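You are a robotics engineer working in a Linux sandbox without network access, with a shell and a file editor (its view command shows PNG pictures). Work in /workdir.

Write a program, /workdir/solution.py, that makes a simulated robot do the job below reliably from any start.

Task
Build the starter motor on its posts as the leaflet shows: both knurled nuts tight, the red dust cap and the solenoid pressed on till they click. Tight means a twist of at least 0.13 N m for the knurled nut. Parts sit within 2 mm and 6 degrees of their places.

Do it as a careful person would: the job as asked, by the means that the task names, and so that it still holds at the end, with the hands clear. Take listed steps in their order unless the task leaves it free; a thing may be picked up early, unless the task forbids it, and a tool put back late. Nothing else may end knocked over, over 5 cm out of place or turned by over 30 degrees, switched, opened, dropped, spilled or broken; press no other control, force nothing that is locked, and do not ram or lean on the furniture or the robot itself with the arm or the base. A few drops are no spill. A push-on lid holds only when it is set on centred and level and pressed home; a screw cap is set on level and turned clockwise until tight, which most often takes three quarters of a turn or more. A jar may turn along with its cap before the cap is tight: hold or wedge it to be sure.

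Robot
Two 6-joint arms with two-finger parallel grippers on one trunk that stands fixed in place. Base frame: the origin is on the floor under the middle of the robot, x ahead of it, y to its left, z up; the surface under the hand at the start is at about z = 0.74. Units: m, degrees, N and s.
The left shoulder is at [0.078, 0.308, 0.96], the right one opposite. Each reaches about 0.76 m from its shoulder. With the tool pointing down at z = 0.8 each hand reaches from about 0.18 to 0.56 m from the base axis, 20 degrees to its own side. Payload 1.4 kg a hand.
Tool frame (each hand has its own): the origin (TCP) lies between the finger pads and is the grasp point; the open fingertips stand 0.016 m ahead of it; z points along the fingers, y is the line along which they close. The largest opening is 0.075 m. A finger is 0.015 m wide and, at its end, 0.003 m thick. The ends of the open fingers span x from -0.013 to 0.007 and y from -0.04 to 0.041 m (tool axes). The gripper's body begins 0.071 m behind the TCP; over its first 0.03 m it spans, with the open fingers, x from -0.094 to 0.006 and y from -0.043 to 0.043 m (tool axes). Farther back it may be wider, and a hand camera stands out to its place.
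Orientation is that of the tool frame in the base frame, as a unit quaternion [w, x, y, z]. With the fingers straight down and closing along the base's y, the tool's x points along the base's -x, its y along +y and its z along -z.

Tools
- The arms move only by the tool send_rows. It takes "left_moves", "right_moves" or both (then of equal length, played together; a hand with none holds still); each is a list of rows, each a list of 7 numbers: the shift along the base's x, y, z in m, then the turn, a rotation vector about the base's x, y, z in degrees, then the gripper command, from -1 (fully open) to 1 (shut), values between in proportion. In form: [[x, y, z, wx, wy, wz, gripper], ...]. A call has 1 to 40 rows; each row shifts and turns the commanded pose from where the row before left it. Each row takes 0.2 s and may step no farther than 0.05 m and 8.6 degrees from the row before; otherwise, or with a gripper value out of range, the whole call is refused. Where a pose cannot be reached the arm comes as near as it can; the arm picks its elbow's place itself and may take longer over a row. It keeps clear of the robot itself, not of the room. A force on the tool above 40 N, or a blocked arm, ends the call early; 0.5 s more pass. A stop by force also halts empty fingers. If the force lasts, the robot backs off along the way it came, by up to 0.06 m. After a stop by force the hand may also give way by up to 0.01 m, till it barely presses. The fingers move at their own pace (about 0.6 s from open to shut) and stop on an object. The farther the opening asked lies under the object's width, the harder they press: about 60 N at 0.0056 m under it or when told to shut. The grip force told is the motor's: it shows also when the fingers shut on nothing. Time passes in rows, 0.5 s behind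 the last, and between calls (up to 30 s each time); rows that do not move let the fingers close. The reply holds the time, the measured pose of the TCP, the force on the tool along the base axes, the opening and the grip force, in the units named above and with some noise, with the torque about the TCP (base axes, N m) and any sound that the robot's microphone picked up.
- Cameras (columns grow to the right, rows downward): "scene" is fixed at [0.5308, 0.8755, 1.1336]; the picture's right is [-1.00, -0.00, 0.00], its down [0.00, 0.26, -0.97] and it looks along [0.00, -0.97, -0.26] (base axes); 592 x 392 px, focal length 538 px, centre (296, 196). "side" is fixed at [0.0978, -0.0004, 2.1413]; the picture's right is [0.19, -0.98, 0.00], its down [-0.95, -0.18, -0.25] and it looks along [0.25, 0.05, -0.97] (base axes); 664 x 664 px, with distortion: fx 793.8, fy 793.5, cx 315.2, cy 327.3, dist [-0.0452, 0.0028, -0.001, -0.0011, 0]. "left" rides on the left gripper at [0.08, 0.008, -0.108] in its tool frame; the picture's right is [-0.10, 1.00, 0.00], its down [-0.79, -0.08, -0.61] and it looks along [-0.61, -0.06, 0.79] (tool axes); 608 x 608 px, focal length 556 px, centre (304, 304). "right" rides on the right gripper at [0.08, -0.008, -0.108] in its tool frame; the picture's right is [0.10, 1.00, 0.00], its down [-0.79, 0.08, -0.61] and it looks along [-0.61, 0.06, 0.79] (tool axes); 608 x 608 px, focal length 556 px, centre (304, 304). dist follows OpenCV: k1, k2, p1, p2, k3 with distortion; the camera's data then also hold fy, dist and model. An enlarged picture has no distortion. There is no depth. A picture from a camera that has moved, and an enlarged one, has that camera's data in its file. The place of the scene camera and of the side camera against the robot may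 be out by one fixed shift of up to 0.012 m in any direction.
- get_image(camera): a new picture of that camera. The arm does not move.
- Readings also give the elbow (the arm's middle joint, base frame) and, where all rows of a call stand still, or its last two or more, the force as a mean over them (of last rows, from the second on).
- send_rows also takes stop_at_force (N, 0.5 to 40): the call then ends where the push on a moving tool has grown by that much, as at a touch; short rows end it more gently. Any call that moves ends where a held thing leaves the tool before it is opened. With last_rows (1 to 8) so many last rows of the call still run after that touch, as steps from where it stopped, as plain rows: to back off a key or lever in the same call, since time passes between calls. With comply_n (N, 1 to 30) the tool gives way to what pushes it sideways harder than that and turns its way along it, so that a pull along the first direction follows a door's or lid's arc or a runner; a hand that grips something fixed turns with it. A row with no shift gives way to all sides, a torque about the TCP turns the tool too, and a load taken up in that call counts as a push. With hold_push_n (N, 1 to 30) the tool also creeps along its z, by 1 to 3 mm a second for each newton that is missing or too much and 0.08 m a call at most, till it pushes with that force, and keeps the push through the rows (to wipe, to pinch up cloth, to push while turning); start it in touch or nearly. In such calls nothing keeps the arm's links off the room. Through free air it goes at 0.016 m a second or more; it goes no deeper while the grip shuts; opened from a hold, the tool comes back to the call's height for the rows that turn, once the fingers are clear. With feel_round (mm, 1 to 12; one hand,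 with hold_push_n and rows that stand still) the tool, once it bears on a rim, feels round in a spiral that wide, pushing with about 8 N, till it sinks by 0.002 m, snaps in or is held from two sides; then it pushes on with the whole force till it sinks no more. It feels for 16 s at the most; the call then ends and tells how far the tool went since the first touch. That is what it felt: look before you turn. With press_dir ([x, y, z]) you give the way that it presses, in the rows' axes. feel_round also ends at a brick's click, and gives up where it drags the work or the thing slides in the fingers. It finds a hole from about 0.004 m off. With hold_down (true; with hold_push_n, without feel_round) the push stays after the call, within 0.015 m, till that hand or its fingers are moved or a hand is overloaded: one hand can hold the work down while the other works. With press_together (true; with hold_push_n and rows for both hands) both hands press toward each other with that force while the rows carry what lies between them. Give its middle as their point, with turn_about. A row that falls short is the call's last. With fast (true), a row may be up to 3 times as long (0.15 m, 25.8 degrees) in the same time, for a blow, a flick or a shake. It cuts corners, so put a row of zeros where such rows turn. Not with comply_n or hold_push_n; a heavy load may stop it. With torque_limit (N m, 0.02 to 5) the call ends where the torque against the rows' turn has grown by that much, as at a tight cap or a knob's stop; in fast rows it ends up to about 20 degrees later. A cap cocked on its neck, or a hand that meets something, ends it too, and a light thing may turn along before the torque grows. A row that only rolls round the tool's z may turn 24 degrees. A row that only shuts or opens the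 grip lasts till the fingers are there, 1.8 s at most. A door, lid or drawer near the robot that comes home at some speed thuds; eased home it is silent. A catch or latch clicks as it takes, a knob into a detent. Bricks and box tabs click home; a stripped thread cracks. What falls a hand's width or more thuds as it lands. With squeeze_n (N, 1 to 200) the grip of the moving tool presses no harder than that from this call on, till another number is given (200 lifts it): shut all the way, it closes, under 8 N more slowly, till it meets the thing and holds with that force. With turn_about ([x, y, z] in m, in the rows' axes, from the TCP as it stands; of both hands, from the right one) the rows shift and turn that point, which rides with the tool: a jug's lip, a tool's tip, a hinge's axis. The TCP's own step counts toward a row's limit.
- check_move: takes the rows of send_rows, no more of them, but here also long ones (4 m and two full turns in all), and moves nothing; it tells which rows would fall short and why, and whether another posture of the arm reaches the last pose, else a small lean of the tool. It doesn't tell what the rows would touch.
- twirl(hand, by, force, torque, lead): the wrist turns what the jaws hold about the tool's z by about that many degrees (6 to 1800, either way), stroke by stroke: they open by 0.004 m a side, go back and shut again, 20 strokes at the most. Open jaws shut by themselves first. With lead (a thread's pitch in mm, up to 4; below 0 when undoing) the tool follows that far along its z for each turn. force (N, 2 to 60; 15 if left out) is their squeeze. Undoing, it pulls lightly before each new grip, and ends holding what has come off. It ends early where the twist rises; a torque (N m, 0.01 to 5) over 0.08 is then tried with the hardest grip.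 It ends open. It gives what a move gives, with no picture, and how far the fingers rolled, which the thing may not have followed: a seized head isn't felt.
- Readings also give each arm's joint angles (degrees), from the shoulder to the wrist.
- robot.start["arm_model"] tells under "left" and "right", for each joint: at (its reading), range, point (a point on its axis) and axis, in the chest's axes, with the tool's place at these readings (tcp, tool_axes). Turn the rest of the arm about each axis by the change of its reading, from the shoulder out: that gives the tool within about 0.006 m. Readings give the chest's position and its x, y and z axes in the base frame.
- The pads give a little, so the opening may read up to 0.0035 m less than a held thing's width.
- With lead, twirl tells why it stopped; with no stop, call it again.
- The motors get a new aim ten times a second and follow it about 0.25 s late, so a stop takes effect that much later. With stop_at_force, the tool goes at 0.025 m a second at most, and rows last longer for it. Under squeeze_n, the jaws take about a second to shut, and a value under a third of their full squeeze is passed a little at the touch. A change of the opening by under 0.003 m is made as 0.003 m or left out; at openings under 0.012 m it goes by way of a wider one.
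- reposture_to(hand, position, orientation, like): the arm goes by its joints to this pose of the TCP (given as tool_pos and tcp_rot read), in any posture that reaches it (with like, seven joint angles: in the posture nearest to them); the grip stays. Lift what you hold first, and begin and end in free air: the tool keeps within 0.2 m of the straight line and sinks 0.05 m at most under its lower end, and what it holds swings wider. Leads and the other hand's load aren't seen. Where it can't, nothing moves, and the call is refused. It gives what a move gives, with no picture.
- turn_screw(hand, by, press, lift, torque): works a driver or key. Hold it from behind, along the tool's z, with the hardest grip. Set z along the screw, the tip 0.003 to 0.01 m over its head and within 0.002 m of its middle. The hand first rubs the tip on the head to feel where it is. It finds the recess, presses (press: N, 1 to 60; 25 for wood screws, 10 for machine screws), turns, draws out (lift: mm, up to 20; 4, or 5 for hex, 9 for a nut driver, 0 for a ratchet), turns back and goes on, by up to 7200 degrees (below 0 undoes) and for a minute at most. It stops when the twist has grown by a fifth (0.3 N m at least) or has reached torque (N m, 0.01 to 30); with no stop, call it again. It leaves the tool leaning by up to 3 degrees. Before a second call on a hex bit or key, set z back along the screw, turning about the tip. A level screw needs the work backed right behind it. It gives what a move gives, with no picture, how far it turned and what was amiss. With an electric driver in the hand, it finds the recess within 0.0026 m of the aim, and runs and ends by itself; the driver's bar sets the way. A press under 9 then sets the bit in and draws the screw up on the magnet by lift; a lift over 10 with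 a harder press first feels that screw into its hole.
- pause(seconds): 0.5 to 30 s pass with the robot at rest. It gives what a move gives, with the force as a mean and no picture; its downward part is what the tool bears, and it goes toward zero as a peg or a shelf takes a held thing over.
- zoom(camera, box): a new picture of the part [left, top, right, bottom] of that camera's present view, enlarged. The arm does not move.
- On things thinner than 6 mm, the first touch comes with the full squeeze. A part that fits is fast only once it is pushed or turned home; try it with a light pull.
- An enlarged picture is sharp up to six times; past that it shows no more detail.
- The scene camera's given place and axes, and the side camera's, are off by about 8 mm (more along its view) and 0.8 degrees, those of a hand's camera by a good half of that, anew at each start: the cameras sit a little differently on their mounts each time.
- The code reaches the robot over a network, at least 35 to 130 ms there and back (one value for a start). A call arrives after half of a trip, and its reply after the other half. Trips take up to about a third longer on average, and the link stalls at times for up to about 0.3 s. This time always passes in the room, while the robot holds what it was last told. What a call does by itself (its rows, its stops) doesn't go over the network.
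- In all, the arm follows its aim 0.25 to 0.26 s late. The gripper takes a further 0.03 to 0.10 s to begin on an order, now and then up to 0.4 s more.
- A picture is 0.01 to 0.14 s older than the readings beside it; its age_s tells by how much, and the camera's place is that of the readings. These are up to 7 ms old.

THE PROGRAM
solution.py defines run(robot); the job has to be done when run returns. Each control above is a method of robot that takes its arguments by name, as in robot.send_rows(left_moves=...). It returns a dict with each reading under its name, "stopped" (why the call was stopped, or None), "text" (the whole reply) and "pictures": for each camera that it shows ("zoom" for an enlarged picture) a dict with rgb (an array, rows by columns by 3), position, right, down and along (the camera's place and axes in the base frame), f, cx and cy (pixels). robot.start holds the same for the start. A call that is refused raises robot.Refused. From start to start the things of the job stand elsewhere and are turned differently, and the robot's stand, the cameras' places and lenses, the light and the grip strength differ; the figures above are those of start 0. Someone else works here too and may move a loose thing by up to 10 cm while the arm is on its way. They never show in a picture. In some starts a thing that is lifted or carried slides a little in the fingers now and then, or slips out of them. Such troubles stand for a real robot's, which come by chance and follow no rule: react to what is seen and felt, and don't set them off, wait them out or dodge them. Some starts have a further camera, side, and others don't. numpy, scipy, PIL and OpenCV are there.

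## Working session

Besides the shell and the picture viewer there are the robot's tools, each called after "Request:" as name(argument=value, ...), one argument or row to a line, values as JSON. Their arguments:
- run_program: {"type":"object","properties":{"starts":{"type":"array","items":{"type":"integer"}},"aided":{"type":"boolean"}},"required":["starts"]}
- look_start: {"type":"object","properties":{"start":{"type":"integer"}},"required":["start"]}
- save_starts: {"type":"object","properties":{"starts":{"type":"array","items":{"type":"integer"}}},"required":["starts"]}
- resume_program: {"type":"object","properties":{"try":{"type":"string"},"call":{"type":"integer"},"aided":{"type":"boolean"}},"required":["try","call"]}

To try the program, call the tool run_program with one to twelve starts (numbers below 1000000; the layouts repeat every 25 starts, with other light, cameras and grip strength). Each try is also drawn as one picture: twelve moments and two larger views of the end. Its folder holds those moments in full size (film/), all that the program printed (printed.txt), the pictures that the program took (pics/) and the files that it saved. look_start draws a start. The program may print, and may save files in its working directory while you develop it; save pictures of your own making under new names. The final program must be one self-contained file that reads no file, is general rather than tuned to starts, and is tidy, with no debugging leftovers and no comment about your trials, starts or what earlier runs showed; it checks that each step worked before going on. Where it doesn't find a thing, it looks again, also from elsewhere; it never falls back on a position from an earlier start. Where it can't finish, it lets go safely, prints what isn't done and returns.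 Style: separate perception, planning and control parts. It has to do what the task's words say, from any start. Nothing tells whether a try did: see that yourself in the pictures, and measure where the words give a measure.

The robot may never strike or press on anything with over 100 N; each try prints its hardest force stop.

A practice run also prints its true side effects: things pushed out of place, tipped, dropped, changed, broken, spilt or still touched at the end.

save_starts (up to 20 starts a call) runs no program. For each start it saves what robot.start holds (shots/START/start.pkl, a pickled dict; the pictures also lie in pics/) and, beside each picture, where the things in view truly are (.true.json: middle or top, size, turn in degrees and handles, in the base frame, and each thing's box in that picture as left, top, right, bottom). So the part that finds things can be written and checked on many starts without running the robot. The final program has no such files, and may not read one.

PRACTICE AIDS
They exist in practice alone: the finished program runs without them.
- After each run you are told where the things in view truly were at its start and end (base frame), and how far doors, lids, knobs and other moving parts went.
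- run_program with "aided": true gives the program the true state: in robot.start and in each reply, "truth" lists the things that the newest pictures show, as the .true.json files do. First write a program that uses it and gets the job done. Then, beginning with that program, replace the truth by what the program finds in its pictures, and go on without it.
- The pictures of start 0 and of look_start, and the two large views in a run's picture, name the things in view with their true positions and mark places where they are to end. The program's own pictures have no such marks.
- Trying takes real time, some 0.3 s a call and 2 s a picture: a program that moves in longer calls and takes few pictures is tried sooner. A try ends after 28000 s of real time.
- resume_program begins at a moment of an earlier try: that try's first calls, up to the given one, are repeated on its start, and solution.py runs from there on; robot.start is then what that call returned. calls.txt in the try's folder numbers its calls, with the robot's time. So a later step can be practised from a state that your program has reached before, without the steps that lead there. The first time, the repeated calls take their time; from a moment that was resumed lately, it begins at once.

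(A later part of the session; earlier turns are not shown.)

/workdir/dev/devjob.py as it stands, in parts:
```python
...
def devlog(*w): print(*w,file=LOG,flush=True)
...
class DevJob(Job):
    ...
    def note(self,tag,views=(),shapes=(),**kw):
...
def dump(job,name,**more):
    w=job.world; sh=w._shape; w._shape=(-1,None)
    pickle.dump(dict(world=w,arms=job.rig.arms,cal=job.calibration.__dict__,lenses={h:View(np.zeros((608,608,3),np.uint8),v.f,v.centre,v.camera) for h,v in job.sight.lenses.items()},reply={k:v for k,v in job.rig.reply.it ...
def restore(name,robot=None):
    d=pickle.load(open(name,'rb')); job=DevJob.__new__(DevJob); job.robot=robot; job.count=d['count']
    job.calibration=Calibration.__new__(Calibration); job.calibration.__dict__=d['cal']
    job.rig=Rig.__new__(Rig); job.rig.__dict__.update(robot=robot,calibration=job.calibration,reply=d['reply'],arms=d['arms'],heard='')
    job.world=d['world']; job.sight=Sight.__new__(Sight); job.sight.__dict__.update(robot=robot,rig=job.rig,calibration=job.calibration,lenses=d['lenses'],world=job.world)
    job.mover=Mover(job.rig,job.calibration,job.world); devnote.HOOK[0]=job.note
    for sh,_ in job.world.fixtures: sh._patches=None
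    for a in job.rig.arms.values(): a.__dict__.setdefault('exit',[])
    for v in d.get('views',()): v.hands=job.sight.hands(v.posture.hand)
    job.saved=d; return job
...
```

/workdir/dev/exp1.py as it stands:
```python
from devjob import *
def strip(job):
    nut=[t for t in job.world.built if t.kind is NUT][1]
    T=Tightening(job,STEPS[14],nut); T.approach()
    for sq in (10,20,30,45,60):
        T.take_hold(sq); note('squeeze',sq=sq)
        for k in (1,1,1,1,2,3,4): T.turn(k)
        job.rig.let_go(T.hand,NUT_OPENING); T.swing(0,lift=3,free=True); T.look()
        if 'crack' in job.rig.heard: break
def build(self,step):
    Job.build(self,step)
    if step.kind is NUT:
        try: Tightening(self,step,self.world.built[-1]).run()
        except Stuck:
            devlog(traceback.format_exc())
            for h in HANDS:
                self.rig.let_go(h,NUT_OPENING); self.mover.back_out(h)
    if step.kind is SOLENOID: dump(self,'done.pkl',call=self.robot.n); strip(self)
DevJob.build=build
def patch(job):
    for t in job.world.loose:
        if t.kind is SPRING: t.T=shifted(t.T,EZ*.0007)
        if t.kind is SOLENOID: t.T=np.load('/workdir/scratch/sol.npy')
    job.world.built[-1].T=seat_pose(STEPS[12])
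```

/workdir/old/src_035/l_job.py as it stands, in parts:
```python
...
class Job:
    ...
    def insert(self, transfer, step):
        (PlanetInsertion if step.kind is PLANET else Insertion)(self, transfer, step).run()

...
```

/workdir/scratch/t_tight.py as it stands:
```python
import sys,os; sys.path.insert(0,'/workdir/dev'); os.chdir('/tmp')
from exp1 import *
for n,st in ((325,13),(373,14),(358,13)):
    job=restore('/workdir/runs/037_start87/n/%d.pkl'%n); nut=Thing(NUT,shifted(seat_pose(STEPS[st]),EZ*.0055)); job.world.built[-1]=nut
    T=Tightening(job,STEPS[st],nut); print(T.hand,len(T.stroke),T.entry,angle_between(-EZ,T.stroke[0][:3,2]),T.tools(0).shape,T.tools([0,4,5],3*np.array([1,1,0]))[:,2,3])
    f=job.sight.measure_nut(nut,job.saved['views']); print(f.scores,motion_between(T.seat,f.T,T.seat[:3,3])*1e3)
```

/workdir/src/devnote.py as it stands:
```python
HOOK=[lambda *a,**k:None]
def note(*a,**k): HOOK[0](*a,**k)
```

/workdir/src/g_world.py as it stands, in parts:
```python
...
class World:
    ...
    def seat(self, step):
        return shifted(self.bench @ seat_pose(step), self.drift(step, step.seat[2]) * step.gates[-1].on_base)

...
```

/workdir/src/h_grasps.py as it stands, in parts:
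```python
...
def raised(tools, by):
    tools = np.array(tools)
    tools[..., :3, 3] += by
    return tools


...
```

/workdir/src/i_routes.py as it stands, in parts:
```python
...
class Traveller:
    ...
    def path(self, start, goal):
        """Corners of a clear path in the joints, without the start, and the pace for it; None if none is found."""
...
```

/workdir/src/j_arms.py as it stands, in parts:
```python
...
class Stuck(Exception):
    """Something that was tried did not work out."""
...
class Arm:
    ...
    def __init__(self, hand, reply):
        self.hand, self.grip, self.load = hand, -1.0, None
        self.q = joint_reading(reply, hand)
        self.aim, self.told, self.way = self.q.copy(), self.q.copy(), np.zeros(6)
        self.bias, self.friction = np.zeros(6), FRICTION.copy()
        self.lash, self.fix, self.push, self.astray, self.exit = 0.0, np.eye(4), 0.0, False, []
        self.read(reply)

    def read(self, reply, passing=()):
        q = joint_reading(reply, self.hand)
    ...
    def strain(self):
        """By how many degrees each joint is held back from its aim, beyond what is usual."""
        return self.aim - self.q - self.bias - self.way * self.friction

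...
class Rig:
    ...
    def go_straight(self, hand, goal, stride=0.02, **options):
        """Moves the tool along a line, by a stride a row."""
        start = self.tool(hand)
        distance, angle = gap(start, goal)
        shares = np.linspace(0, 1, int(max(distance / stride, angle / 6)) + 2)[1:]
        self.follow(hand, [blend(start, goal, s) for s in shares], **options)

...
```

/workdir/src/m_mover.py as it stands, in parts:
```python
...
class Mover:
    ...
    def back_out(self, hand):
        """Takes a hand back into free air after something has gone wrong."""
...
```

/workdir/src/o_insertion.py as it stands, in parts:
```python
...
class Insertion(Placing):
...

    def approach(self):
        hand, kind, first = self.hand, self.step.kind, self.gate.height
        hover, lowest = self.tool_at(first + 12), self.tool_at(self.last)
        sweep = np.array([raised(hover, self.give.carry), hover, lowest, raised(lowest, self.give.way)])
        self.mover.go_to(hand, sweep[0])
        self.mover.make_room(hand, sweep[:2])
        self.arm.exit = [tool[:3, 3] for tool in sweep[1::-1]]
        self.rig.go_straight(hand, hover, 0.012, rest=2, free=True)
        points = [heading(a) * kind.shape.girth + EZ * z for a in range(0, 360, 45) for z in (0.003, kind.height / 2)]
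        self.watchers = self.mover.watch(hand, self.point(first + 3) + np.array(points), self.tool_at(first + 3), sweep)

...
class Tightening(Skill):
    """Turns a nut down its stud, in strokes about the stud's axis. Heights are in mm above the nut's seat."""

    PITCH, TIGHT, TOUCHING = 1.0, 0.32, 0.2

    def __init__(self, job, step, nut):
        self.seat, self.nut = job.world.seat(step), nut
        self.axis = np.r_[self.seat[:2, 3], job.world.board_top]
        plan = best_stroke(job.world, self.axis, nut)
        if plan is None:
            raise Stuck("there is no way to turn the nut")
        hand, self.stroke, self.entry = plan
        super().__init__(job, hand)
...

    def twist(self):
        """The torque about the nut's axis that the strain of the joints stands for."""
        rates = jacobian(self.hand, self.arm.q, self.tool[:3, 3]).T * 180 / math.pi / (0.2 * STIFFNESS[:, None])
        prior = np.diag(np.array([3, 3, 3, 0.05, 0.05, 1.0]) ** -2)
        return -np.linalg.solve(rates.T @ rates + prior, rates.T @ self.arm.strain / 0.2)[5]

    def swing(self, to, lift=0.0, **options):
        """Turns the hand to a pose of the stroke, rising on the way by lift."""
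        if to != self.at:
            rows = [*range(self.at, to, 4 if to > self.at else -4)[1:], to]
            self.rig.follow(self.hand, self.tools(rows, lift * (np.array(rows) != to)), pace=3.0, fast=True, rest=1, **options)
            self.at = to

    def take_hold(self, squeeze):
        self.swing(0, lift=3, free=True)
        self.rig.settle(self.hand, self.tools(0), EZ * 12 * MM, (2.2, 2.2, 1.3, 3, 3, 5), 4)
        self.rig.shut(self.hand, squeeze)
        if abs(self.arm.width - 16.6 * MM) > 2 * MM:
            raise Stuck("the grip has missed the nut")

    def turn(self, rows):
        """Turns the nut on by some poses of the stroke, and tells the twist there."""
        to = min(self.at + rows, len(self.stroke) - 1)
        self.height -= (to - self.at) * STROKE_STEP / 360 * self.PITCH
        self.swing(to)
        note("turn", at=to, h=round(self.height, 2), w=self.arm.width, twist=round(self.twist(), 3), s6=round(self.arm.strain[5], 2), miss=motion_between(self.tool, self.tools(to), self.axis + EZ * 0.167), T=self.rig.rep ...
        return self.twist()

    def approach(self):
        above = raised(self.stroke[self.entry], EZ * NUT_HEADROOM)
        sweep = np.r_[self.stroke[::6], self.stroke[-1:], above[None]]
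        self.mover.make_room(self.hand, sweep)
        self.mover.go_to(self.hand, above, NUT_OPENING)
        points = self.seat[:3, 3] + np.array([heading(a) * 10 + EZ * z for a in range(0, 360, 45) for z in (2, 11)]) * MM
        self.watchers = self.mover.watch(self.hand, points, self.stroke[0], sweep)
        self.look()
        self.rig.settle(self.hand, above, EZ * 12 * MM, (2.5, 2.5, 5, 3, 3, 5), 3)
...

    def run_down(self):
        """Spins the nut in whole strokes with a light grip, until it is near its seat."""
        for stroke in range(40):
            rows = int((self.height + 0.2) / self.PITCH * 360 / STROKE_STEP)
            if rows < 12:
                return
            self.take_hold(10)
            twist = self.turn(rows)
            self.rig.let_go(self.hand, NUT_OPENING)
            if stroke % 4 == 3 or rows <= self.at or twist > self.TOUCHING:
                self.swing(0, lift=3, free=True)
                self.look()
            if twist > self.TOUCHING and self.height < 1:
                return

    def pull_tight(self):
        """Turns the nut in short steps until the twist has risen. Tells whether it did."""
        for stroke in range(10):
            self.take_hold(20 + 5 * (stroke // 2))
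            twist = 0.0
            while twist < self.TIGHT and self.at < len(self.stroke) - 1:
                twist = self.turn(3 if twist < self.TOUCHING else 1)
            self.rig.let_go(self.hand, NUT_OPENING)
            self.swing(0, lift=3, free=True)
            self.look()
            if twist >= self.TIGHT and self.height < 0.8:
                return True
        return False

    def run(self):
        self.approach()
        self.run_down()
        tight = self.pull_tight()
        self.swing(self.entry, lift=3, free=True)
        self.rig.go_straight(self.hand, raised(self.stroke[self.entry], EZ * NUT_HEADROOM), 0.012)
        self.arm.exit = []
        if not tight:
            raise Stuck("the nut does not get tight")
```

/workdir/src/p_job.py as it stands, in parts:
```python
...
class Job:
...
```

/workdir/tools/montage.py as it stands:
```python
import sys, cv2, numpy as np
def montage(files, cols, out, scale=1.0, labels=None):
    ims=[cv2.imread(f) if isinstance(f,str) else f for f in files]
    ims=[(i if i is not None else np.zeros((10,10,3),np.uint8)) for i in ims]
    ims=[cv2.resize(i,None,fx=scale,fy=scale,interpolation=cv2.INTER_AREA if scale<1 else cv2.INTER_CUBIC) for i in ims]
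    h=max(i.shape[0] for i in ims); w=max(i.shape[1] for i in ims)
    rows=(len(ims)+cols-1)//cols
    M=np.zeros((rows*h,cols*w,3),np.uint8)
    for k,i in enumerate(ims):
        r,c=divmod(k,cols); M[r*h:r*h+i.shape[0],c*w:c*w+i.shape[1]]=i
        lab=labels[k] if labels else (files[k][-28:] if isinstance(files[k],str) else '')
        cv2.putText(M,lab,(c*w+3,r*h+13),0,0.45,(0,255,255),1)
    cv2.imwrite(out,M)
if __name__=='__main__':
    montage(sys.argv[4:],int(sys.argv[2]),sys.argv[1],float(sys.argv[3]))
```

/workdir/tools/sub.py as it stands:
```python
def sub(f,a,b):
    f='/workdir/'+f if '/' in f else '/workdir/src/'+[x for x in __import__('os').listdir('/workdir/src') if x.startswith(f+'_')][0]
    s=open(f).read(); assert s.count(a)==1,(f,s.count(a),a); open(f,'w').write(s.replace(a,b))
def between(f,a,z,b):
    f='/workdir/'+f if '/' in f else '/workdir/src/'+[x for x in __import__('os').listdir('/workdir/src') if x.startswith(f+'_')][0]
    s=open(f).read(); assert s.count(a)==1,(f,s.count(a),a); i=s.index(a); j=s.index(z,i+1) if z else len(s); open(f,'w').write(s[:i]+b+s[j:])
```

Request:
resume_program(
  try="034_start87",
  call=529,
  aided=true,
)

```text
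start 87: the program ran to its end; ended at 1213 s after 295 calls; force stops 0; side effects: st nut1 is still touched; picture: runs/038_start87/film.png
truly, at the start (base frame, m): pinion drive middle [0.624, 0.023, 0.761], turned -26.0 degrees; shift fork middle [0.6, 0.102, 0.76], turned 170.0 degrees; ring gear middle [0.332, 0.312, 0.762], turned 48.0 degrees; planet carrier middle [0.458, -0.085, 0.785], turned -14.0 degrees; planet gear middle [0.65, -0.07, 0.744], turned -172.0 degrees; planet gear middle [0.577, 0.041, 0.756], turned 63.0 degrees; planet gear middle [0.276, -0.086, 0.744], turned 23.0 degrees; gear cover plate middle [0.637, 0.171, 0.746], turned -16.0 degrees; starter armature middle [0.29, 0.138, 0.791], turned 11.0 degrees; field frame middle [0.552, 0.268, 0.792], turned -90.0 degrees; brush plate middle [0.395, 0.151, 0.759], turned -155.0 degrees; end bracket middle [0.438, 0.314, 0.764], turned -174.0 degrees; solenoid plunger middle [0.304, -0.274, 0.762], turned -178.0 degrees; return spring middle [0.563, -0.14, 0.763], turned -96.0 degrees; knurled nut middle [0.508, -0.102, 0.758], turned -40.0 degrees; knurled nut middle [0.276, -0.179, 0.746], turned 28.0 degrees
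truly, at the end (base frame, m): shift fork middle [0.426, 0.028, 0.807], turned -90.0 degrees; starter armature middle [0.427, 0.056, 0.866], turned 28.0 degrees; field frame middle [0.426, 0.056, 0.856], turned -121.0 degrees; brush plate middle [0.426, 0.056, 0.899], turned 90.0 degrees; end bracket middle [0.427, 0.055, 0.915], turned 90.0 degrees; solenoid plunger middle [0.304, -0.274, 0.762], turned -178.0 degrees; return spring middle [0.563, -0.14, 0.763], turned -96.0 degrees; knurled nut middle [0.382, 0.048, 0.968], turned -23.0 degrees; knurled nut middle [0.465, 0.055, 0.917], turned -163.0 degrees; dust cap middle [0.429, 0.055, 0.924], turned -95.0 degrees; starter solenoid coil middle [0.631, -0.194, 0.761], turned 68.0 degrees; starter nose housing middle [0.427, 0.031, 0.839], turned -90.0 degrees; blue work board middle [0.452, 0.04, 0.774], turned -90.0 degrees; starter motor leaflet middle [0.794, 0.031, 0.873], turned -93.0 degrees
```

```bash
cd /workdir; python - <<'E'
import re
for l in open('/workdir/runs/038_start87/notes.txt'):
    l=re.sub(r'np.float64\((\d\.\d\d)\d*\)',r'\1',l.rstrip()); l=re.sub(r' +',' ',l)
    if ' turn ' in l: l=re.sub(r' miss \[([^ \]]* ?[^ \]]+ [^ \]]+ [^ \]]+)[^\]]*\] T \[.*, (.*)\]',r' m \1 T \2',l).replace(' heard','').replace(' turn at','')
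    if re.search(' (load|miss|swing) ',l) and 'turn' not in l and ' w ' not in l: continue
    print(l[:190])
E
```

```text
STEP 13 call 531 real 1 in calls 1
312 774.4 == kind knurled nut hand left cost 4.0 tilt 50 lift 0.0 direct True
313 784.3 locate score [0.87] n [120] moved [-1.3 -6.31 0.73 -0.44 -0.01 -0.08]
323 815.2 wiggle foot [ -0.72 0.03 164.76] strain [-0.13 -0.54 0.21 -0.37 -0.3 -0.14]
324 817.5 after score [0.82 0.86] n [120 121] moved [-0.4 -0.02 0.41 -0.25 0.2 0.28] anchors [0.69, 0.73]
325 830.2 nut score [0.84 0.84] n [107 122] moved [-0.28 0.07 5.83 -0.23 -0.08 0.04] anchors [0.88 0.76]
326 838.0 32 h 5.39 w 0.0162 twist 0.027 s6 -0.31 m  2.8 0.71 -1.07 T 0.07
327 848.1 32 h 4.94 w 0.0171 twist 0.099 s6 -0.5 m  2.98 0.54 5.4 T 0.03
328 856.1 32 h 4.5 w 0.0162 twist 0.053 s6 -0.41 m  2.97 1.12 -0.83 T 0.01
329 865.0 32 h 4.05 w 0.0171 twist 0.116 s6 -0.51 m  2.79 -0.08 3.42 T 0.03
330 868.5 nut score [0.81 0.81] n [107 105] moved [-0.28 -0.03 4.16 -0.36 -0. 0.06] anchors [0.73 0.77]
331 873.4 32 h 3.72 w 0.0159 twist 0.055 s6 -0.29 m  2.49 2.01 1.63 T 0.03
332 881.4 32 h 3.27 w 0.0171 twist 0.04 s6 -0.25 m  2.34 1.84 0.49 T 0.03
333 889.1 32 h 2.83 w 0.0162 twist 0.064 s6 -0.32 m  2.32 1.25 2.92 T 0.06
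334 897.1 32 h 2.38 w 0.0171 twist 0.017 s6 -0.22 m  2.46 2.26 -0.12 T 0.02
335 900.7 nut score [0.83 0.84] n [107 105] moved [-0.3 -0.01 2.46 -0.39 -0.02 0.1 ] anchors [0.73 0.76]
336 905.9 32 h 2.01 w 0.0162 twist 0.098 s6 -0.61 m  2.78 2.72 -0.91 T 0.03
337 913.7 32 h 1.57 w 0.0171 twist 0.018 s6 -0.12 m  2.56 1.77 2.64 T 0.03
338 921.8 32 h 1.12 w 0.0159 twist 0.062 s6 -0.39 m  3.17 2.98 0.78 T 0.02
339 930.0 32 h 0.68 w 0.0171 twist 0.04 s6 -0.29 m  2.33 1.46 2.74 T 0.0
340 933.5 nut score [0.82 0.83] n [107 97] moved [-0.31 0.01 0.67 -0.23 -0.15 0.06] anchors [0.72 0.75]
341 938.6 32 h 0.23 w 0.0159 twist -0.014 s6 -0.03 m  2.67 1.29 -0.48 T 0.07
342 946.3 30 h -0.19 w 0.0162 twist -0.062 s6 0.15 m  1.97 -0.21 -0.16 T 0.0
343 949.8 nut score [0.88 0.84] n [107 83] moved [-0.42 -0.02 -0.27 -0.29 -0.33 -0.01] anchors [0.73 0.74]
344 954.0 3 h -0.31 w 0.0159 twist 0.076 s6 -0.38 m -0.06 -0.25 -0.39 -0.18 T 0.0
345 955.0 6 h -0.35 w 0.0159 twist 0.125 s6 -0.61 m -0.42 0.44 -0.32 -0.04 T 0.06
346 956.0 9 h -0.4 w 0.0159 twist 0.197 s6 -1.07 m -0.35 1.16 -0.18 0.27 T 0.08
347 957.1 12 h -0.44 w 0.0159 twist 0.248 s6 -1.33 m -0.88 1.33 -0.1 0.26 T 0.19
348 958.1 13 h -0.45 w 0.0159 twist 0.276 s6 -1.51 m -0.91 1.55 -0.2 0.39 T 0.19
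349 959.2 14 h -0.46 w 0.0159 twist 0.218 s6 -1.25 m -0.8 1.93 -0.21 0.49 T 0.2
350 960.2 15 h -0.48 w 0.0162 twist 0.197 s6 -1.15 m -0.75 2.33 -0.14 0.56 T 0.18
351 961.3 18 h -0.52 w 0.0168 twist 0.148 s6 -0.94 m  0.41 2.02 -0.41 T 0.16
352 962.3 21 h -0.56 w 0.0162 twist 0.041 s6 -0.35 m  1.14 2.8 0.33 T 0.02
353 963.3 24 h -0.6 w 0.0159 twist 0.164 s6 -1.01 m  1.89 1.67 0.46 T 0.14
354 964.4 27 h -0.65 w 0.0162 twist 0.244 s6 -1.35 m  2.53 1.26 0.46 T 0.16
355 965.4 28 h -0.66 w 0.0165 twist 0.232 s6 -1.34 m  2.53 0.73 0.47 T 0.16
356 966.5 29 h -0.67 w 0.0168 twist 0.248 s6 -1.35 m  2.46 0.4 0.31 T 0.12
357 967.5 30 h -0.69 w 0.0168 twist 0.175 s6 -1.06 m  2.47 -0.26 0.39 T 0.1
358 968.7 32 h -0.71 w 0.0168 twist 0.074 s6 -0.54 m  1.96 -0.81 0.62 T 0.09
359 972.1 nut score [0.89 0.65] n [92 76] moved [-0.12 -0.1 -1.87 -0.12 -0.09 0. ] anchors [0.59 0.54]
360 976.1 3 h -1.91 w 0.0165 twist 0.225 s6 -1.18 m -0.87 0.2 0.45 -0.24 T 0.08
361 977.1 4 h -1.92 w 0.0165 twist 0.196 s6 -1.06 m -1.08 0.35 0.72 0.01 T 0.16
362 978.2 7 h -1.96 w 0.0168 twist 0.115 s6 -0.69 m -2.14 0.76 0.56 0.27 T 0.08
363 979.2 10 h -2.0 w 0.0159 twist 0.065 s6 -0.39 m -1.49 1.62 0.39 0.23 T 0.11
364 980.2 13 h -2.05 w 0.0159 twist 0.248 s6 -1.36 m -1.49 2.6 0.58 0.37 T 0.16
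365 981.3 14 h -2.06 w 0.0162 twist 0.231 s6 -1.3 m -1.17 2.8 0.64 0.48 T 0.18
366 982.4 15 h -2.07 w 0.0165 twist 0.187 s6 -1.11 m -1.16 2.97 0.54 0.7 T 0.16
367 983.4 18 h -2.12 w 0.0168 twist 0.123 s6 -0.71 m  0.99 2.55 0.41 T 0.12
368 984.5 21 h -2.16 w 0.0162 twist 0.047 s6 -0.39 m  1.88 1.84 1.13 T 0.03
369 985.5 24 h -2.2 w 0.0162 twist 0.172 s6 -1.1 m  2.14 1.08 0.87 T 0.19
370 986.5 27 h -2.24 w 0.0168 twist 0.153 s6 -0.89 m  2.15 -1.08 1.21 T 0.11
371 987.6 30 h -2.28 w 0.0165 twist 0.02 s6 -0.25 m  1.74 -1.01 1.06 T 0.02
372 988.6 32 h -2.31 w 0.0159 twist 0.085 s6 -0.54 m  1.76 0.4 0.66 T 0.07
373 992.1 motor score [0.38] n [193] moved [-0.68 2.58 -0. 0. -0. 14.78]
374 992.1 motor score [0.54] n [197] moved [ 1.34 1.27 -0. -0. 0. -1.56]
375 992.1 nut score [0.89 0.64] n [97 83] moved [-0.03 -0.05 -1.65 -0.23 -0.09 0.01] anchors [0.51 0.42]
376 996.9 3 h -2.35 w 0.0165 twist 0.021 s6 -0.16 m -1.28 -0.18 1.58 -0.16 T 0.06
377 998.5 6 h -2.39 w 0.0159 twist 0.1 s6 -0.55 m -1.72 0.72 1.76 0.02 T 0.09
378 999.5 9 h -2.43 w 0.0159 twist 0.176 s6 -0.95 m -1.74 1.52 1.88 0.13 T 0.1
379 1000.6 12 h -2.48 w 0.0159 twist 0.196 s6 -1.11 m -1.6 2.45 1.55 0.41 T 0.19
380 1001.6 15 h -2.52 w 0.0159 twist 0.295 s6 -1.66 m -1.41 3.04 1.6 0.5 T 0.22
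381 1002.7 16 h -2.53 w 0.0159 twist 0.231 s6 -1.37 m -1.32 2.73 1.66 0.62 T 0.21
382 1003.8 17 h -2.55 w 0.0159 twist 0.274 s6 -1.56 m -0.93 2.9 1.65 0.54 T 0.21
383 1004.9 18 h -2.56 w 0.0159 twist 0.203 s6 -1.19 m -0.9 3.15 1.56 0.67 T 0.16
384 1005.9 19 h -2.57 w 0.0159 twist 0.198 s6 -1.13 m -0.54 2.76 1.44 0.62 T 0.12
385 1007.0 22 h -2.62 w 0.0159 twist 0.257 s6 -1.43 m  0.23 3.67 2.44 T 0.22
386 1008.0 23 h -2.63 w 0.0162 twist 0.261 s6 -1.41 m  0.67 3.51 2.36 T 0.17
387 1009.1 24 h -2.64 w 0.0165 twist 0.259 s6 -1.41 m  0.97 3.86 2.33 T 0.2
388 1010.1 25 h -2.66 w 0.0165 twist 0.206 s6 -1.17 m  1.4 4.01 2.28 T 0.2
389 1011.2 26 h -2.67 w 0.0168 twist 0.258 s6 -1.37 m  1.63 3.9 2.24 T 0.19
390 1012.2 27 h -2.68 w 0.0168 twist 0.176 s6 -1.01 m  1.89 3.3 2.23 T 0.14
391 1013.3 30 h -2.73 w 0.0165 twist 0.094 s6 -0.65 m  2.18 2.54 1.84 T 0.03
392 1014.3 32 h -2.75 w 0.0159 twist 0.187 s6 -1.08 m  2.82 3.18 1.73 T 0.12
393 1017.8 motor score [0.37] n [194] moved [-0.06 6.86 -0. 0. 0. 4.87]
394 1017.8 motor score [0.4] n [202] moved [ 1.27 2.13 -0. 0. 0.01 -2.53]
395 1017.8 nut score [0.86 0.79] n [87 62] moved [-0.04 -0.01 -2.25 -0.05 -0.19 0. ] anchors [0.32 0.35]
396 1023.2 3 h -2.8 w 0.0165 twist 0.084 s6 -0.46 m  0.31 0.94 0.99 T 0.05
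397 1024.7 6 h -2.84 w 0.0159 twist 0.131 s6 -0.73 m -0.99 0.47 1.2 0.02 T 0.08
398 1025.8 9 h -2.88 w 0.0159 twist 0.143 s6 -0.83 m -0.96 1.44 1.08 0.34 T 0.07
399 1026.8 12 h -2.92 w 0.0159 twist 0.218 s6 -1.28 m -1.37 1.73 1.22 0.65 T 0.26
400 1027.8 13 h -2.93 w 0.0162 twist 0.277 s6 -1.64 m -0.67 2. 1.27 0.69 T 0.23
401 1028.9 14 h -2.95 w 0.0165 twist 0.211 s6 -1.3 m  0.14 1.97 1.18 T 0.24
402 1030.0 15 h -2.96 w 0.0168 twist 0.221 s6 -1.29 m  0.11 2.1 1.42 T 0.2
403 1031.1 16 h -2.98 w 0.0168 twist 0.202 s6 -1.15 m  0.52 2.17 1.27 T 0.15
404 1032.1 17 h -2.99 w 0.0168 twist 0.149 s6 -0.87 m  0.89 1.94 1.12 T 0.08
405 1033.2 20 h -3.03 w 0.0159 twist 0.145 s6 -0.91 m  0.69 2.96 1.65 T 0.13
406 1034.2 23 h -3.07 w 0.0165 twist 0.226 s6 -1.31 m  1.51 2.51 1.58 T 0.16
407 1035.2 24 h -3.09 w 0.0168 twist 0.225 s6 -1.31 m  1.76 1.92 1.35 T 0.2
408 1036.3 25 h -3.1 w 0.0168 twist 0.144 s6 -0.89 m  1.97 1.31 1.47 T 0.13
409 1037.3 28 h -3.14 w 0.0159 twist -0.03 s6 0.0 m  1.95 2.26 1.42 T 0.01
410 1038.5 31 h -3.18 w 0.0162 twist 0.181 s6 -1.12 m  2.52 2.47 1.52 T 0.18
411 1039.6 32 h -3.2 w 0.0165 twist 0.287 s6 -1.56 m  2.29 1.78 1.38 T 0.17
412 1043.1 motor score [0.36] n [204] moved [ -0.01 8.89 -0. -0. 0. -14.12]
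413 1043.1 motor score [0.37] n [205] moved [ 1.86 2.48 0. -0. 0. -0.63]
414 1043.1 nut score [0.84 0.71] n [88 66] moved [-0.03 -0.01 -2.23 -0.11 -0.16 0. ] anchors [0.34 0.34]
415 1048.4 3 h -3.24 w 0.0159 twist 0.229 s6 -1.23 m -1.5 -0.46 0.24 0.17 T 0.26
416 1049.4 4 h -3.25 w 0.0162 twist 0.287 s6 -1.46 m -2.06 -0.13 0.13 0.18 T 0.31
417 1050.5 5 h -3.27 w 0.0165 twist 0.264 s6 -1.43 m -2.04 0.68 0.37 0.38 T 0.24
418 1051.5 6 h -3.28 w 0.0168 twist 0.294 s6 -1.51 m -2.04 1.1 0.38 0.14 T 0.21
419 1052.5 7 h -3.3 w 0.0168 twist 0.203 s6 -1.08 m -2.64 0.53 0.25 0.12 T 0.16
420 1053.6 8 h -3.31 w 0.0165 twist 0.13 s6 -0.71 m -2.61 0.99 0.24 0.13 T 0.09
421 1054.6 11 h -3.35 w 0.0156 twist 0.184 s6 -0.99 m -1.88 1.81 0.16 0.27 T 0.17
422 1055.7 14 h -3.39 w 0.0165 twist 0.289 s6 -1.63 m -2.14 2.77 0.39 0.73 T 0.27
423 1056.7 15 h -3.41 w 0.0168 twist 0.251 s6 -1.44 m -1.26 2.9 0.47 0.64 T 0.21
424 1057.8 16 h -3.42 w 0.0168 twist 0.22 s6 -1.25 m -0.58 2.89 0.37 0.46 T 0.19
425 1058.8 17 h -3.43 w 0.0165 twist 0.111 s6 -0.68 m -0.58 2.55 0.37 0.46 T 0.12
426 1059.9 20 h -3.48 w 0.0156 twist 0.155 s6 -0.91 m  1.06 2.62 0.94 T 0.18
427 1060.9 23 h -3.52 w 0.0165 twist 0.28 s6 -1.6 m  1.53 2.22 0.8 T 0.25
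428 1062.0 24 h -3.53 w 0.0168 twist 0.199 s6 -1.2 m  1.98 1.68 0.96 T 0.21
429 1063.0 27 h -3.57 w 0.0165 twist 0.052 s6 -0.4 m  2.08 1.09 0.77 T 0.06
430 1064.0 30 h -3.62 w 0.0159 twist 0.272 s6 -1.55 m  2.37 2.51 0.87 T 0.29
431 1065.1 31 h -3.63 w 0.0162 twist 0.352 s6 -1.9 m  2.09 1.74 0.58 T 0.33
432 1068.8 motor score [0.37] n [203] moved [ 0.09 8.71 -0. 0. 0. -13.93]
433 1068.8 motor score [0.35] n [197] moved [ 0.74 2.82 -0. 0. 0. -3.44]
434 1068.8 nut score [0.86 0.86] n [87 65] moved [-0.05 -0.03 -2.29 -0.15 -0.2 0.01] anchors [0.35 0.35]
STEP 14 call 738 real 972 in calls 957
435 1073.7 == kind knurled nut hand right cost 4.1 tilt 50 lift 0.0 direct True
436 1083.8 locate score [0.86] n [121] moved [-2.18 -1.08 -0.13 -0.42 0.48 -0. ]
439 1102.2 motor score [0.46] n [224] moved [-1.36 0.47 -0.01 -0.01 -0. -0.37]
440 1102.2 motor score [0.38] n [182] moved [ 3.18 3.19 -0.01 -0. -0. -1.53]
442 1102.2 TROUBLE trouble the motor can't be made out
443 1106.3 == kind knurled nut hand right cost 2.7 tilt 50 lift 0.0 direct True
444 1111.2 motor score [0.46] n [223] moved [-1.67 0.84 -0. -0.01 -0. -0.27]
445 1111.2 motor score [0.37] n [186] moved [-0.07 1.56 0. -0. -0. 12.27]
447 1111.2 TROUBLE trouble the motor can't be made out
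448 1115.4 == kind knurled nut hand right cost 7.3 tilt 50 lift 0.0 direct False
449 1129.8 set over 3.9040191196140217 strain [-0.11 0.58 -0.07 0.67 -0.26 0.01]
450 1132.1 == kind knurled nut hand right cost 4.0 tilt 50 lift 0.0 direct True
451 1133.7 locate score [0.49] n [121] moved [2.49 6.69 0.74 0.34 0.93 0.37]
454 1152.0 motor score [0.47] n [228] moved [-0.1 2.36 -0.01 -0.01 -0. 0.02]
455 1152.0 motor score [0.42] n [189] moved [ 0.78 2.17 0. -0. -0. 11.52]
457 1152.0 TROUBLE trouble the motor can't be made out
458 1156.0 == kind knurled nut hand right cost 2.7 tilt 50 lift 0.0 direct True
459 1161.0 motor score [0.44] n [215] moved [-3.47 3.21 -0.01 -0. 0. 0.09]
460 1161.0 motor score [0.37] n [184] moved [ 3.08 2.54 -0.01 -0. 0. -1.71]
462 1161.0 TROUBLE trouble the motor can't be made out
463 1165.1 == kind knurled nut hand right cost 7.4 tilt 50 lift 0.0 direct False
464 1178.3 set over 1.6178504781722003 strain [-0.03 0.49 -0.5 1.26 0.25 0.01]
465 1180.5 == kind knurled nut hand right cost 4.0 tilt 50 lift 0.0 direct True
466 1182.2 locate score [0.55] n [121] moved [ 1.29 4.26 0.41 0.86 -0.55 0.1 ]
469 1200.1 motor score [0.46] n [227] moved [-0.3 2.4 -0.01 -0.01 -0. -0.03]
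470 1200.1 motor score [0.37] n [186] moved [ 0.98 2.21 0. 0. -0. 11.37]
472 1200.1 TROUBLE trouble the motor can't be made out
473 1204.2 == kind knurled nut hand right cost 2.7 tilt 50 lift 0.0 direct True
474 1209.1 motor score [0.42] n [220] moved [-2.76 2.32 -0.01 -0. 0. -0.27]
475 1209.1 motor score [0.36] n [190] moved [ 2.05 2. 0. 0. 0. 10.81]
477 1209.1 TROUBLE trouble the motor can't be made out
Traceback (most recent call last):
 File "/workdir/dev/devjob.py", line 84, in drive
 if i<last: job.build(STEPS[i])
 ~~~~~~~~~^^^^^^^^^^
 File "/workdir/dev/exp1.py", line 11, in build
 Job.build(self,step)
 ~~~~~~~~~^^^^^^^^^^^
 File "/workdir/src/p_job.py", line 103, in build
 raise Stuck(f"the {step.kind.name} could not be put in its place")
j_arms.Stuck: the knurled nut could not be put in its place
```

```bash
cd /tmp; cat > /workdir/scratch/t_nut2.py <<'E'
import sys,os; sys.path.insert(0,'/workdir/dev'); os.chdir('/tmp')
from devjob import *
d='/workdir/runs/038_start87/'; ims=[]
for n,k in ((343,1),(359,1),(395,1),(434,1),(441,1),(441,0)):
    job=restore(d+'n/%d.pkl'%n); v=job.saved['views'][k]
    ims.append(cv2.resize((255*(v.rgb[:,:,::-1]/255.)**.7).astype(np.uint8),(500,500),interpolation=cv2.INTER_AREA))
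cv2.imwrite('/tmp/o.png',np.vstack([np.hstack(ims[:3]),np.hstack(ims[3:])]))
E
python /workdir/scratch/t_nut2.py
```

```text
(no output)
```

View /tmp/o.png

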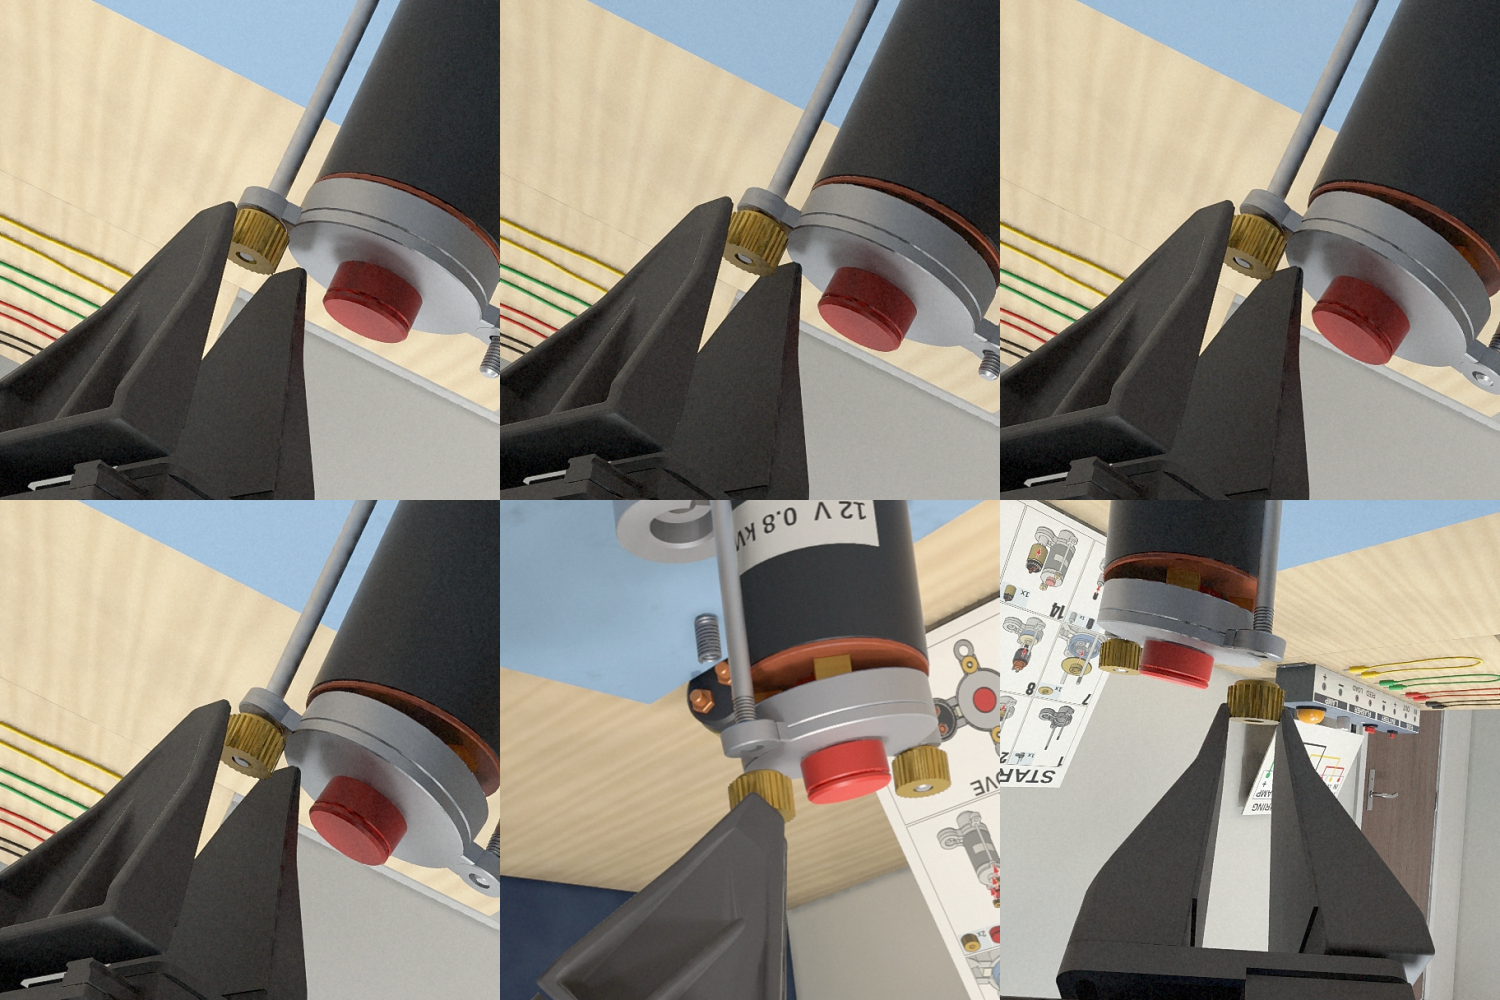

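```bash
cd /workdir; python - <<'E'
import sys; sys.path.insert(0,'tools')
from sub import *
sub('o','    PITCH, TIGHT, TOUCHING = 1.0, 0.32, 0.2\n','    PITCH, CLEAR, TIGHT = 1.0, 0.15, 0.18\n')
between('o','    def twist(self):','    def swing(self, to','')
between('o','    def turn(self, rows):','    def approach(self):\n        above','''    def turn(self, rows):
        """Turns the nut on by some poses of the stroke. Tells the twist there, beyond that of a nut that runs free."""
        to = min(self.at + rows, len(self.stroke) - 1)
        self.height -= (to - self.at) * STROKE_STEP / 360 * self.PITCH
        self.swing(to)
        twist = self.rig.reply[self.hand + "_torque"][2]
        note("turn", at=to, h=round(self.height, 2), w=self.arm.width, T=twist, s6=round(self.arm.strain[5], 2), heard=self.rig.heard)
        return twist - np.median(self.arm.free_twists or [0.04])

    def let_go(self, look):
        self.rig.let_go(self.hand, NUT_OPENING)
        if look:
            self.swing(0, lift=3, free=True)
            self.look()

''')
between('o','    def run_down(self):',None,'''    def run_down(self):
        """Spins the nut in whole strokes with a light grip, until it is just clear of its seat."""
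        seen = self.height
        for stroke in range(48):
            rows = int((self.height - self.CLEAR) / self.PITCH * 360 / STROKE_STEP)
            if rows < 12:
                return
            self.take_hold(10 + 5 * (stroke // 16))
            self.turn(rows)
            self.arm.free_twists.append(self.rig.reply[self.hand + "_torque"][2])
            look = stroke % 4 == 3 or rows <= self.at
            self.let_go(look)
            if stroke % 12 == 11:
                if self.height > seen - 0.5:
                    break
                seen = self.height
        raise Stuck("the nut does not run down its stud")

    def pull_tight(self):
        """Turns the nut in short steps until the twist has risen, and then on until the jaws have slipped round it."""
        for stroke in range(8):
            self.take_hold(32 + 7 * (stroke // 3))
            twists = []
            while self.at < len(self.stroke) - 1 and max(twists[:-3], default=0) < self.TIGHT:
                twists.append(self.turn(3))
            self.let_go(look=True)
            if max(twists[:-2], default=0) >= self.TIGHT and self.height < 0.8:
                return
        raise Stuck("the nut does not get tight")

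    def run(self, tight):
        self.approach()
        self.run_down()
        if tight:
            self.pull_tight()
        self.swing(self.entry, lift=3, free=True)
        self.rig.go_straight(self.hand, raised(self.stroke[self.entry], EZ * NUT_HEADROOM), 0.012)
        self.arm.exit = []
''')
sub('j','''        self.read(reply)

    def read''','''        self.free_twists = []
        self.read(reply)

    def read''')
sub('dev/devjob.py',"a.__dict__.setdefault('exit',[])","a.__dict__.setdefault('exit',[]); a.__dict__.setdefault('free_twists',[])")
between('dev/exp1.py','def strip(job):','DevJob.build=build','''def strip(job):
    nut=[t for t in job.world.built if t.kind is NUT][1]
    T=Tightening(job,STEPS[14],nut); T.approach()
    for sq in (30,45,60):
        T.take_hold(sq); note('squeeze',sq=sq)
        for k in (1,2,2,2,2): T.turn(k)
        T.let_go(True)
        if 'crack' in job.rig.heard: break
def build(self,step):
    Job.build(self,step)
    if step is STEPS[14]:
        far,near=self.world.built[-2:]
        for st,nut,tight in ((STEPS[13],far,False),(step,near,True),(STEPS[13],far,True)):
            try: Tightening(self,st,nut).run(tight)
            except Stuck:
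                devlog(traceback.format_exc())
                for h in HANDS:
                    self.rig.let_go(h,NUT_OPENING); self.mover.back_out(h)
    if step.kind is SOLENOID: dump(self,'done.pkl',call=self.robot.n); strip(self)
''')
E
cat > tools/brief.py <<'E'
"""brief.py RUNFOLDER [regex to drop] : compact notes"""
import re,sys
drop=sys.argv[2] if len(sys.argv)>2 else None
for l in open('/workdir/runs/'+sys.argv[1]+'/notes.txt'):
    l=re.sub(r'np.float64\((-?\d+\.\d\d?)\d*\)',r'\1',l.rstrip()); l=re.sub(r' +',' ',l); l=re.sub(r'(\.\d{4})\d+',r'\1',l).replace('[ ','[').replace(' ]',']')
    if drop and re.search(drop,l): continue
    print(l[:200])
E
python scratch/t_tight.py
```

```text
left 33 8 20.0 (4, 4) [0.94 0.94 0.93]
[0.84 0.8 ] [-0.25  0.1   5.77 -4.09 -0.37  0.5 ]
left 45 0 0.0 (4, 4) [0.94 0.94 0.93]
[0.87 0.86] [-0.28  0.19  4.52 -5.29 -4.08  1.1 ]
left 33 8 20.0 (4, 4) [0.94 0.94 0.93]
[0.89 0.67] [-0.23  0.04 -0.9  -3.42 -3.91  0.16]
```

Request:
resume_program(
  try="034_start87",
  call=529,
  aided=true,
)

```text
start 87: the program ran to its end; ended at 1394 s after 408 calls; force stops 0; side effects: none; picture: runs/039_start87/film.png
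truly, at the start (base frame, m): pinion drive middle [0.624, 0.023, 0.761], turned -26.0 degrees; shift fork middle [0.6, 0.102, 0.76], turned 170.0 degrees; ring gear middle [0.332, 0.312, 0.762], turned 48.0 degrees; planet carrier middle [0.458, -0.085, 0.785], turned -14.0 degrees; planet gear middle [0.65, -0.07, 0.744], turned -172.0 degrees; planet gear middle [0.577, 0.041, 0.756], turned 63.0 degrees; planet gear middle [0.276, -0.086, 0.744], turned 23.0 degrees; gear cover plate middle [0.637, 0.171, 0.746], turned -16.0 degrees; starter armature middle [0.29, 0.138, 0.791], turned 11.0 degrees; field frame middle [0.552, 0.268, 0.792], turned -90.0 degrees; brush plate middle [0.395, 0.151, 0.759], turned -155.0 degrees; end bracket middle [0.438, 0.314, 0.764], turned -174.0 degrees; solenoid plunger middle [0.304, -0.274, 0.762], turned -178.0 degrees; return spring middle [0.563, -0.14, 0.763], turned -96.0 degrees; knurled nut middle [0.508, -0.102, 0.758], turned -40.0 degrees; knurled nut middle [0.276, -0.179, 0.746], turned 28.0 degrees
truly, at the end (base frame, m): shift fork middle [0.426, 0.027, 0.807], turned -91.0 degrees; field frame middle [0.427, 0.055, 0.856], turned -121.0 degrees; brush plate middle [0.427, 0.055, 0.899], turned 90.0 degrees; end bracket middle [0.427, 0.055, 0.91], turned 90.0 degrees; solenoid plunger middle [0.427, -0.003, 0.829], turned 120.0 degrees; return spring middle [0.427, -0.003, 0.852], turned -59.0 degrees; knurled nut middle [0.389, 0.055, 0.917], turned -74.0 degrees; knurled nut middle [0.465, 0.055, 0.918], turned 41.0 degrees; dust cap middle [0.427, 0.055, 0.919], turned -95.0 degrees; starter solenoid coil middle [0.427, -0.003, 0.853], turned -91.0 degrees; starter nose housing middle [0.427,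 0.031, 0.839], turned -90.0 degrees; blue work board middle [0.452, 0.04, 0.774], turned -90.0 degrees; starter motor leaflet middle [0.794, 0.031, 0.873], turned -93.0 degrees
```

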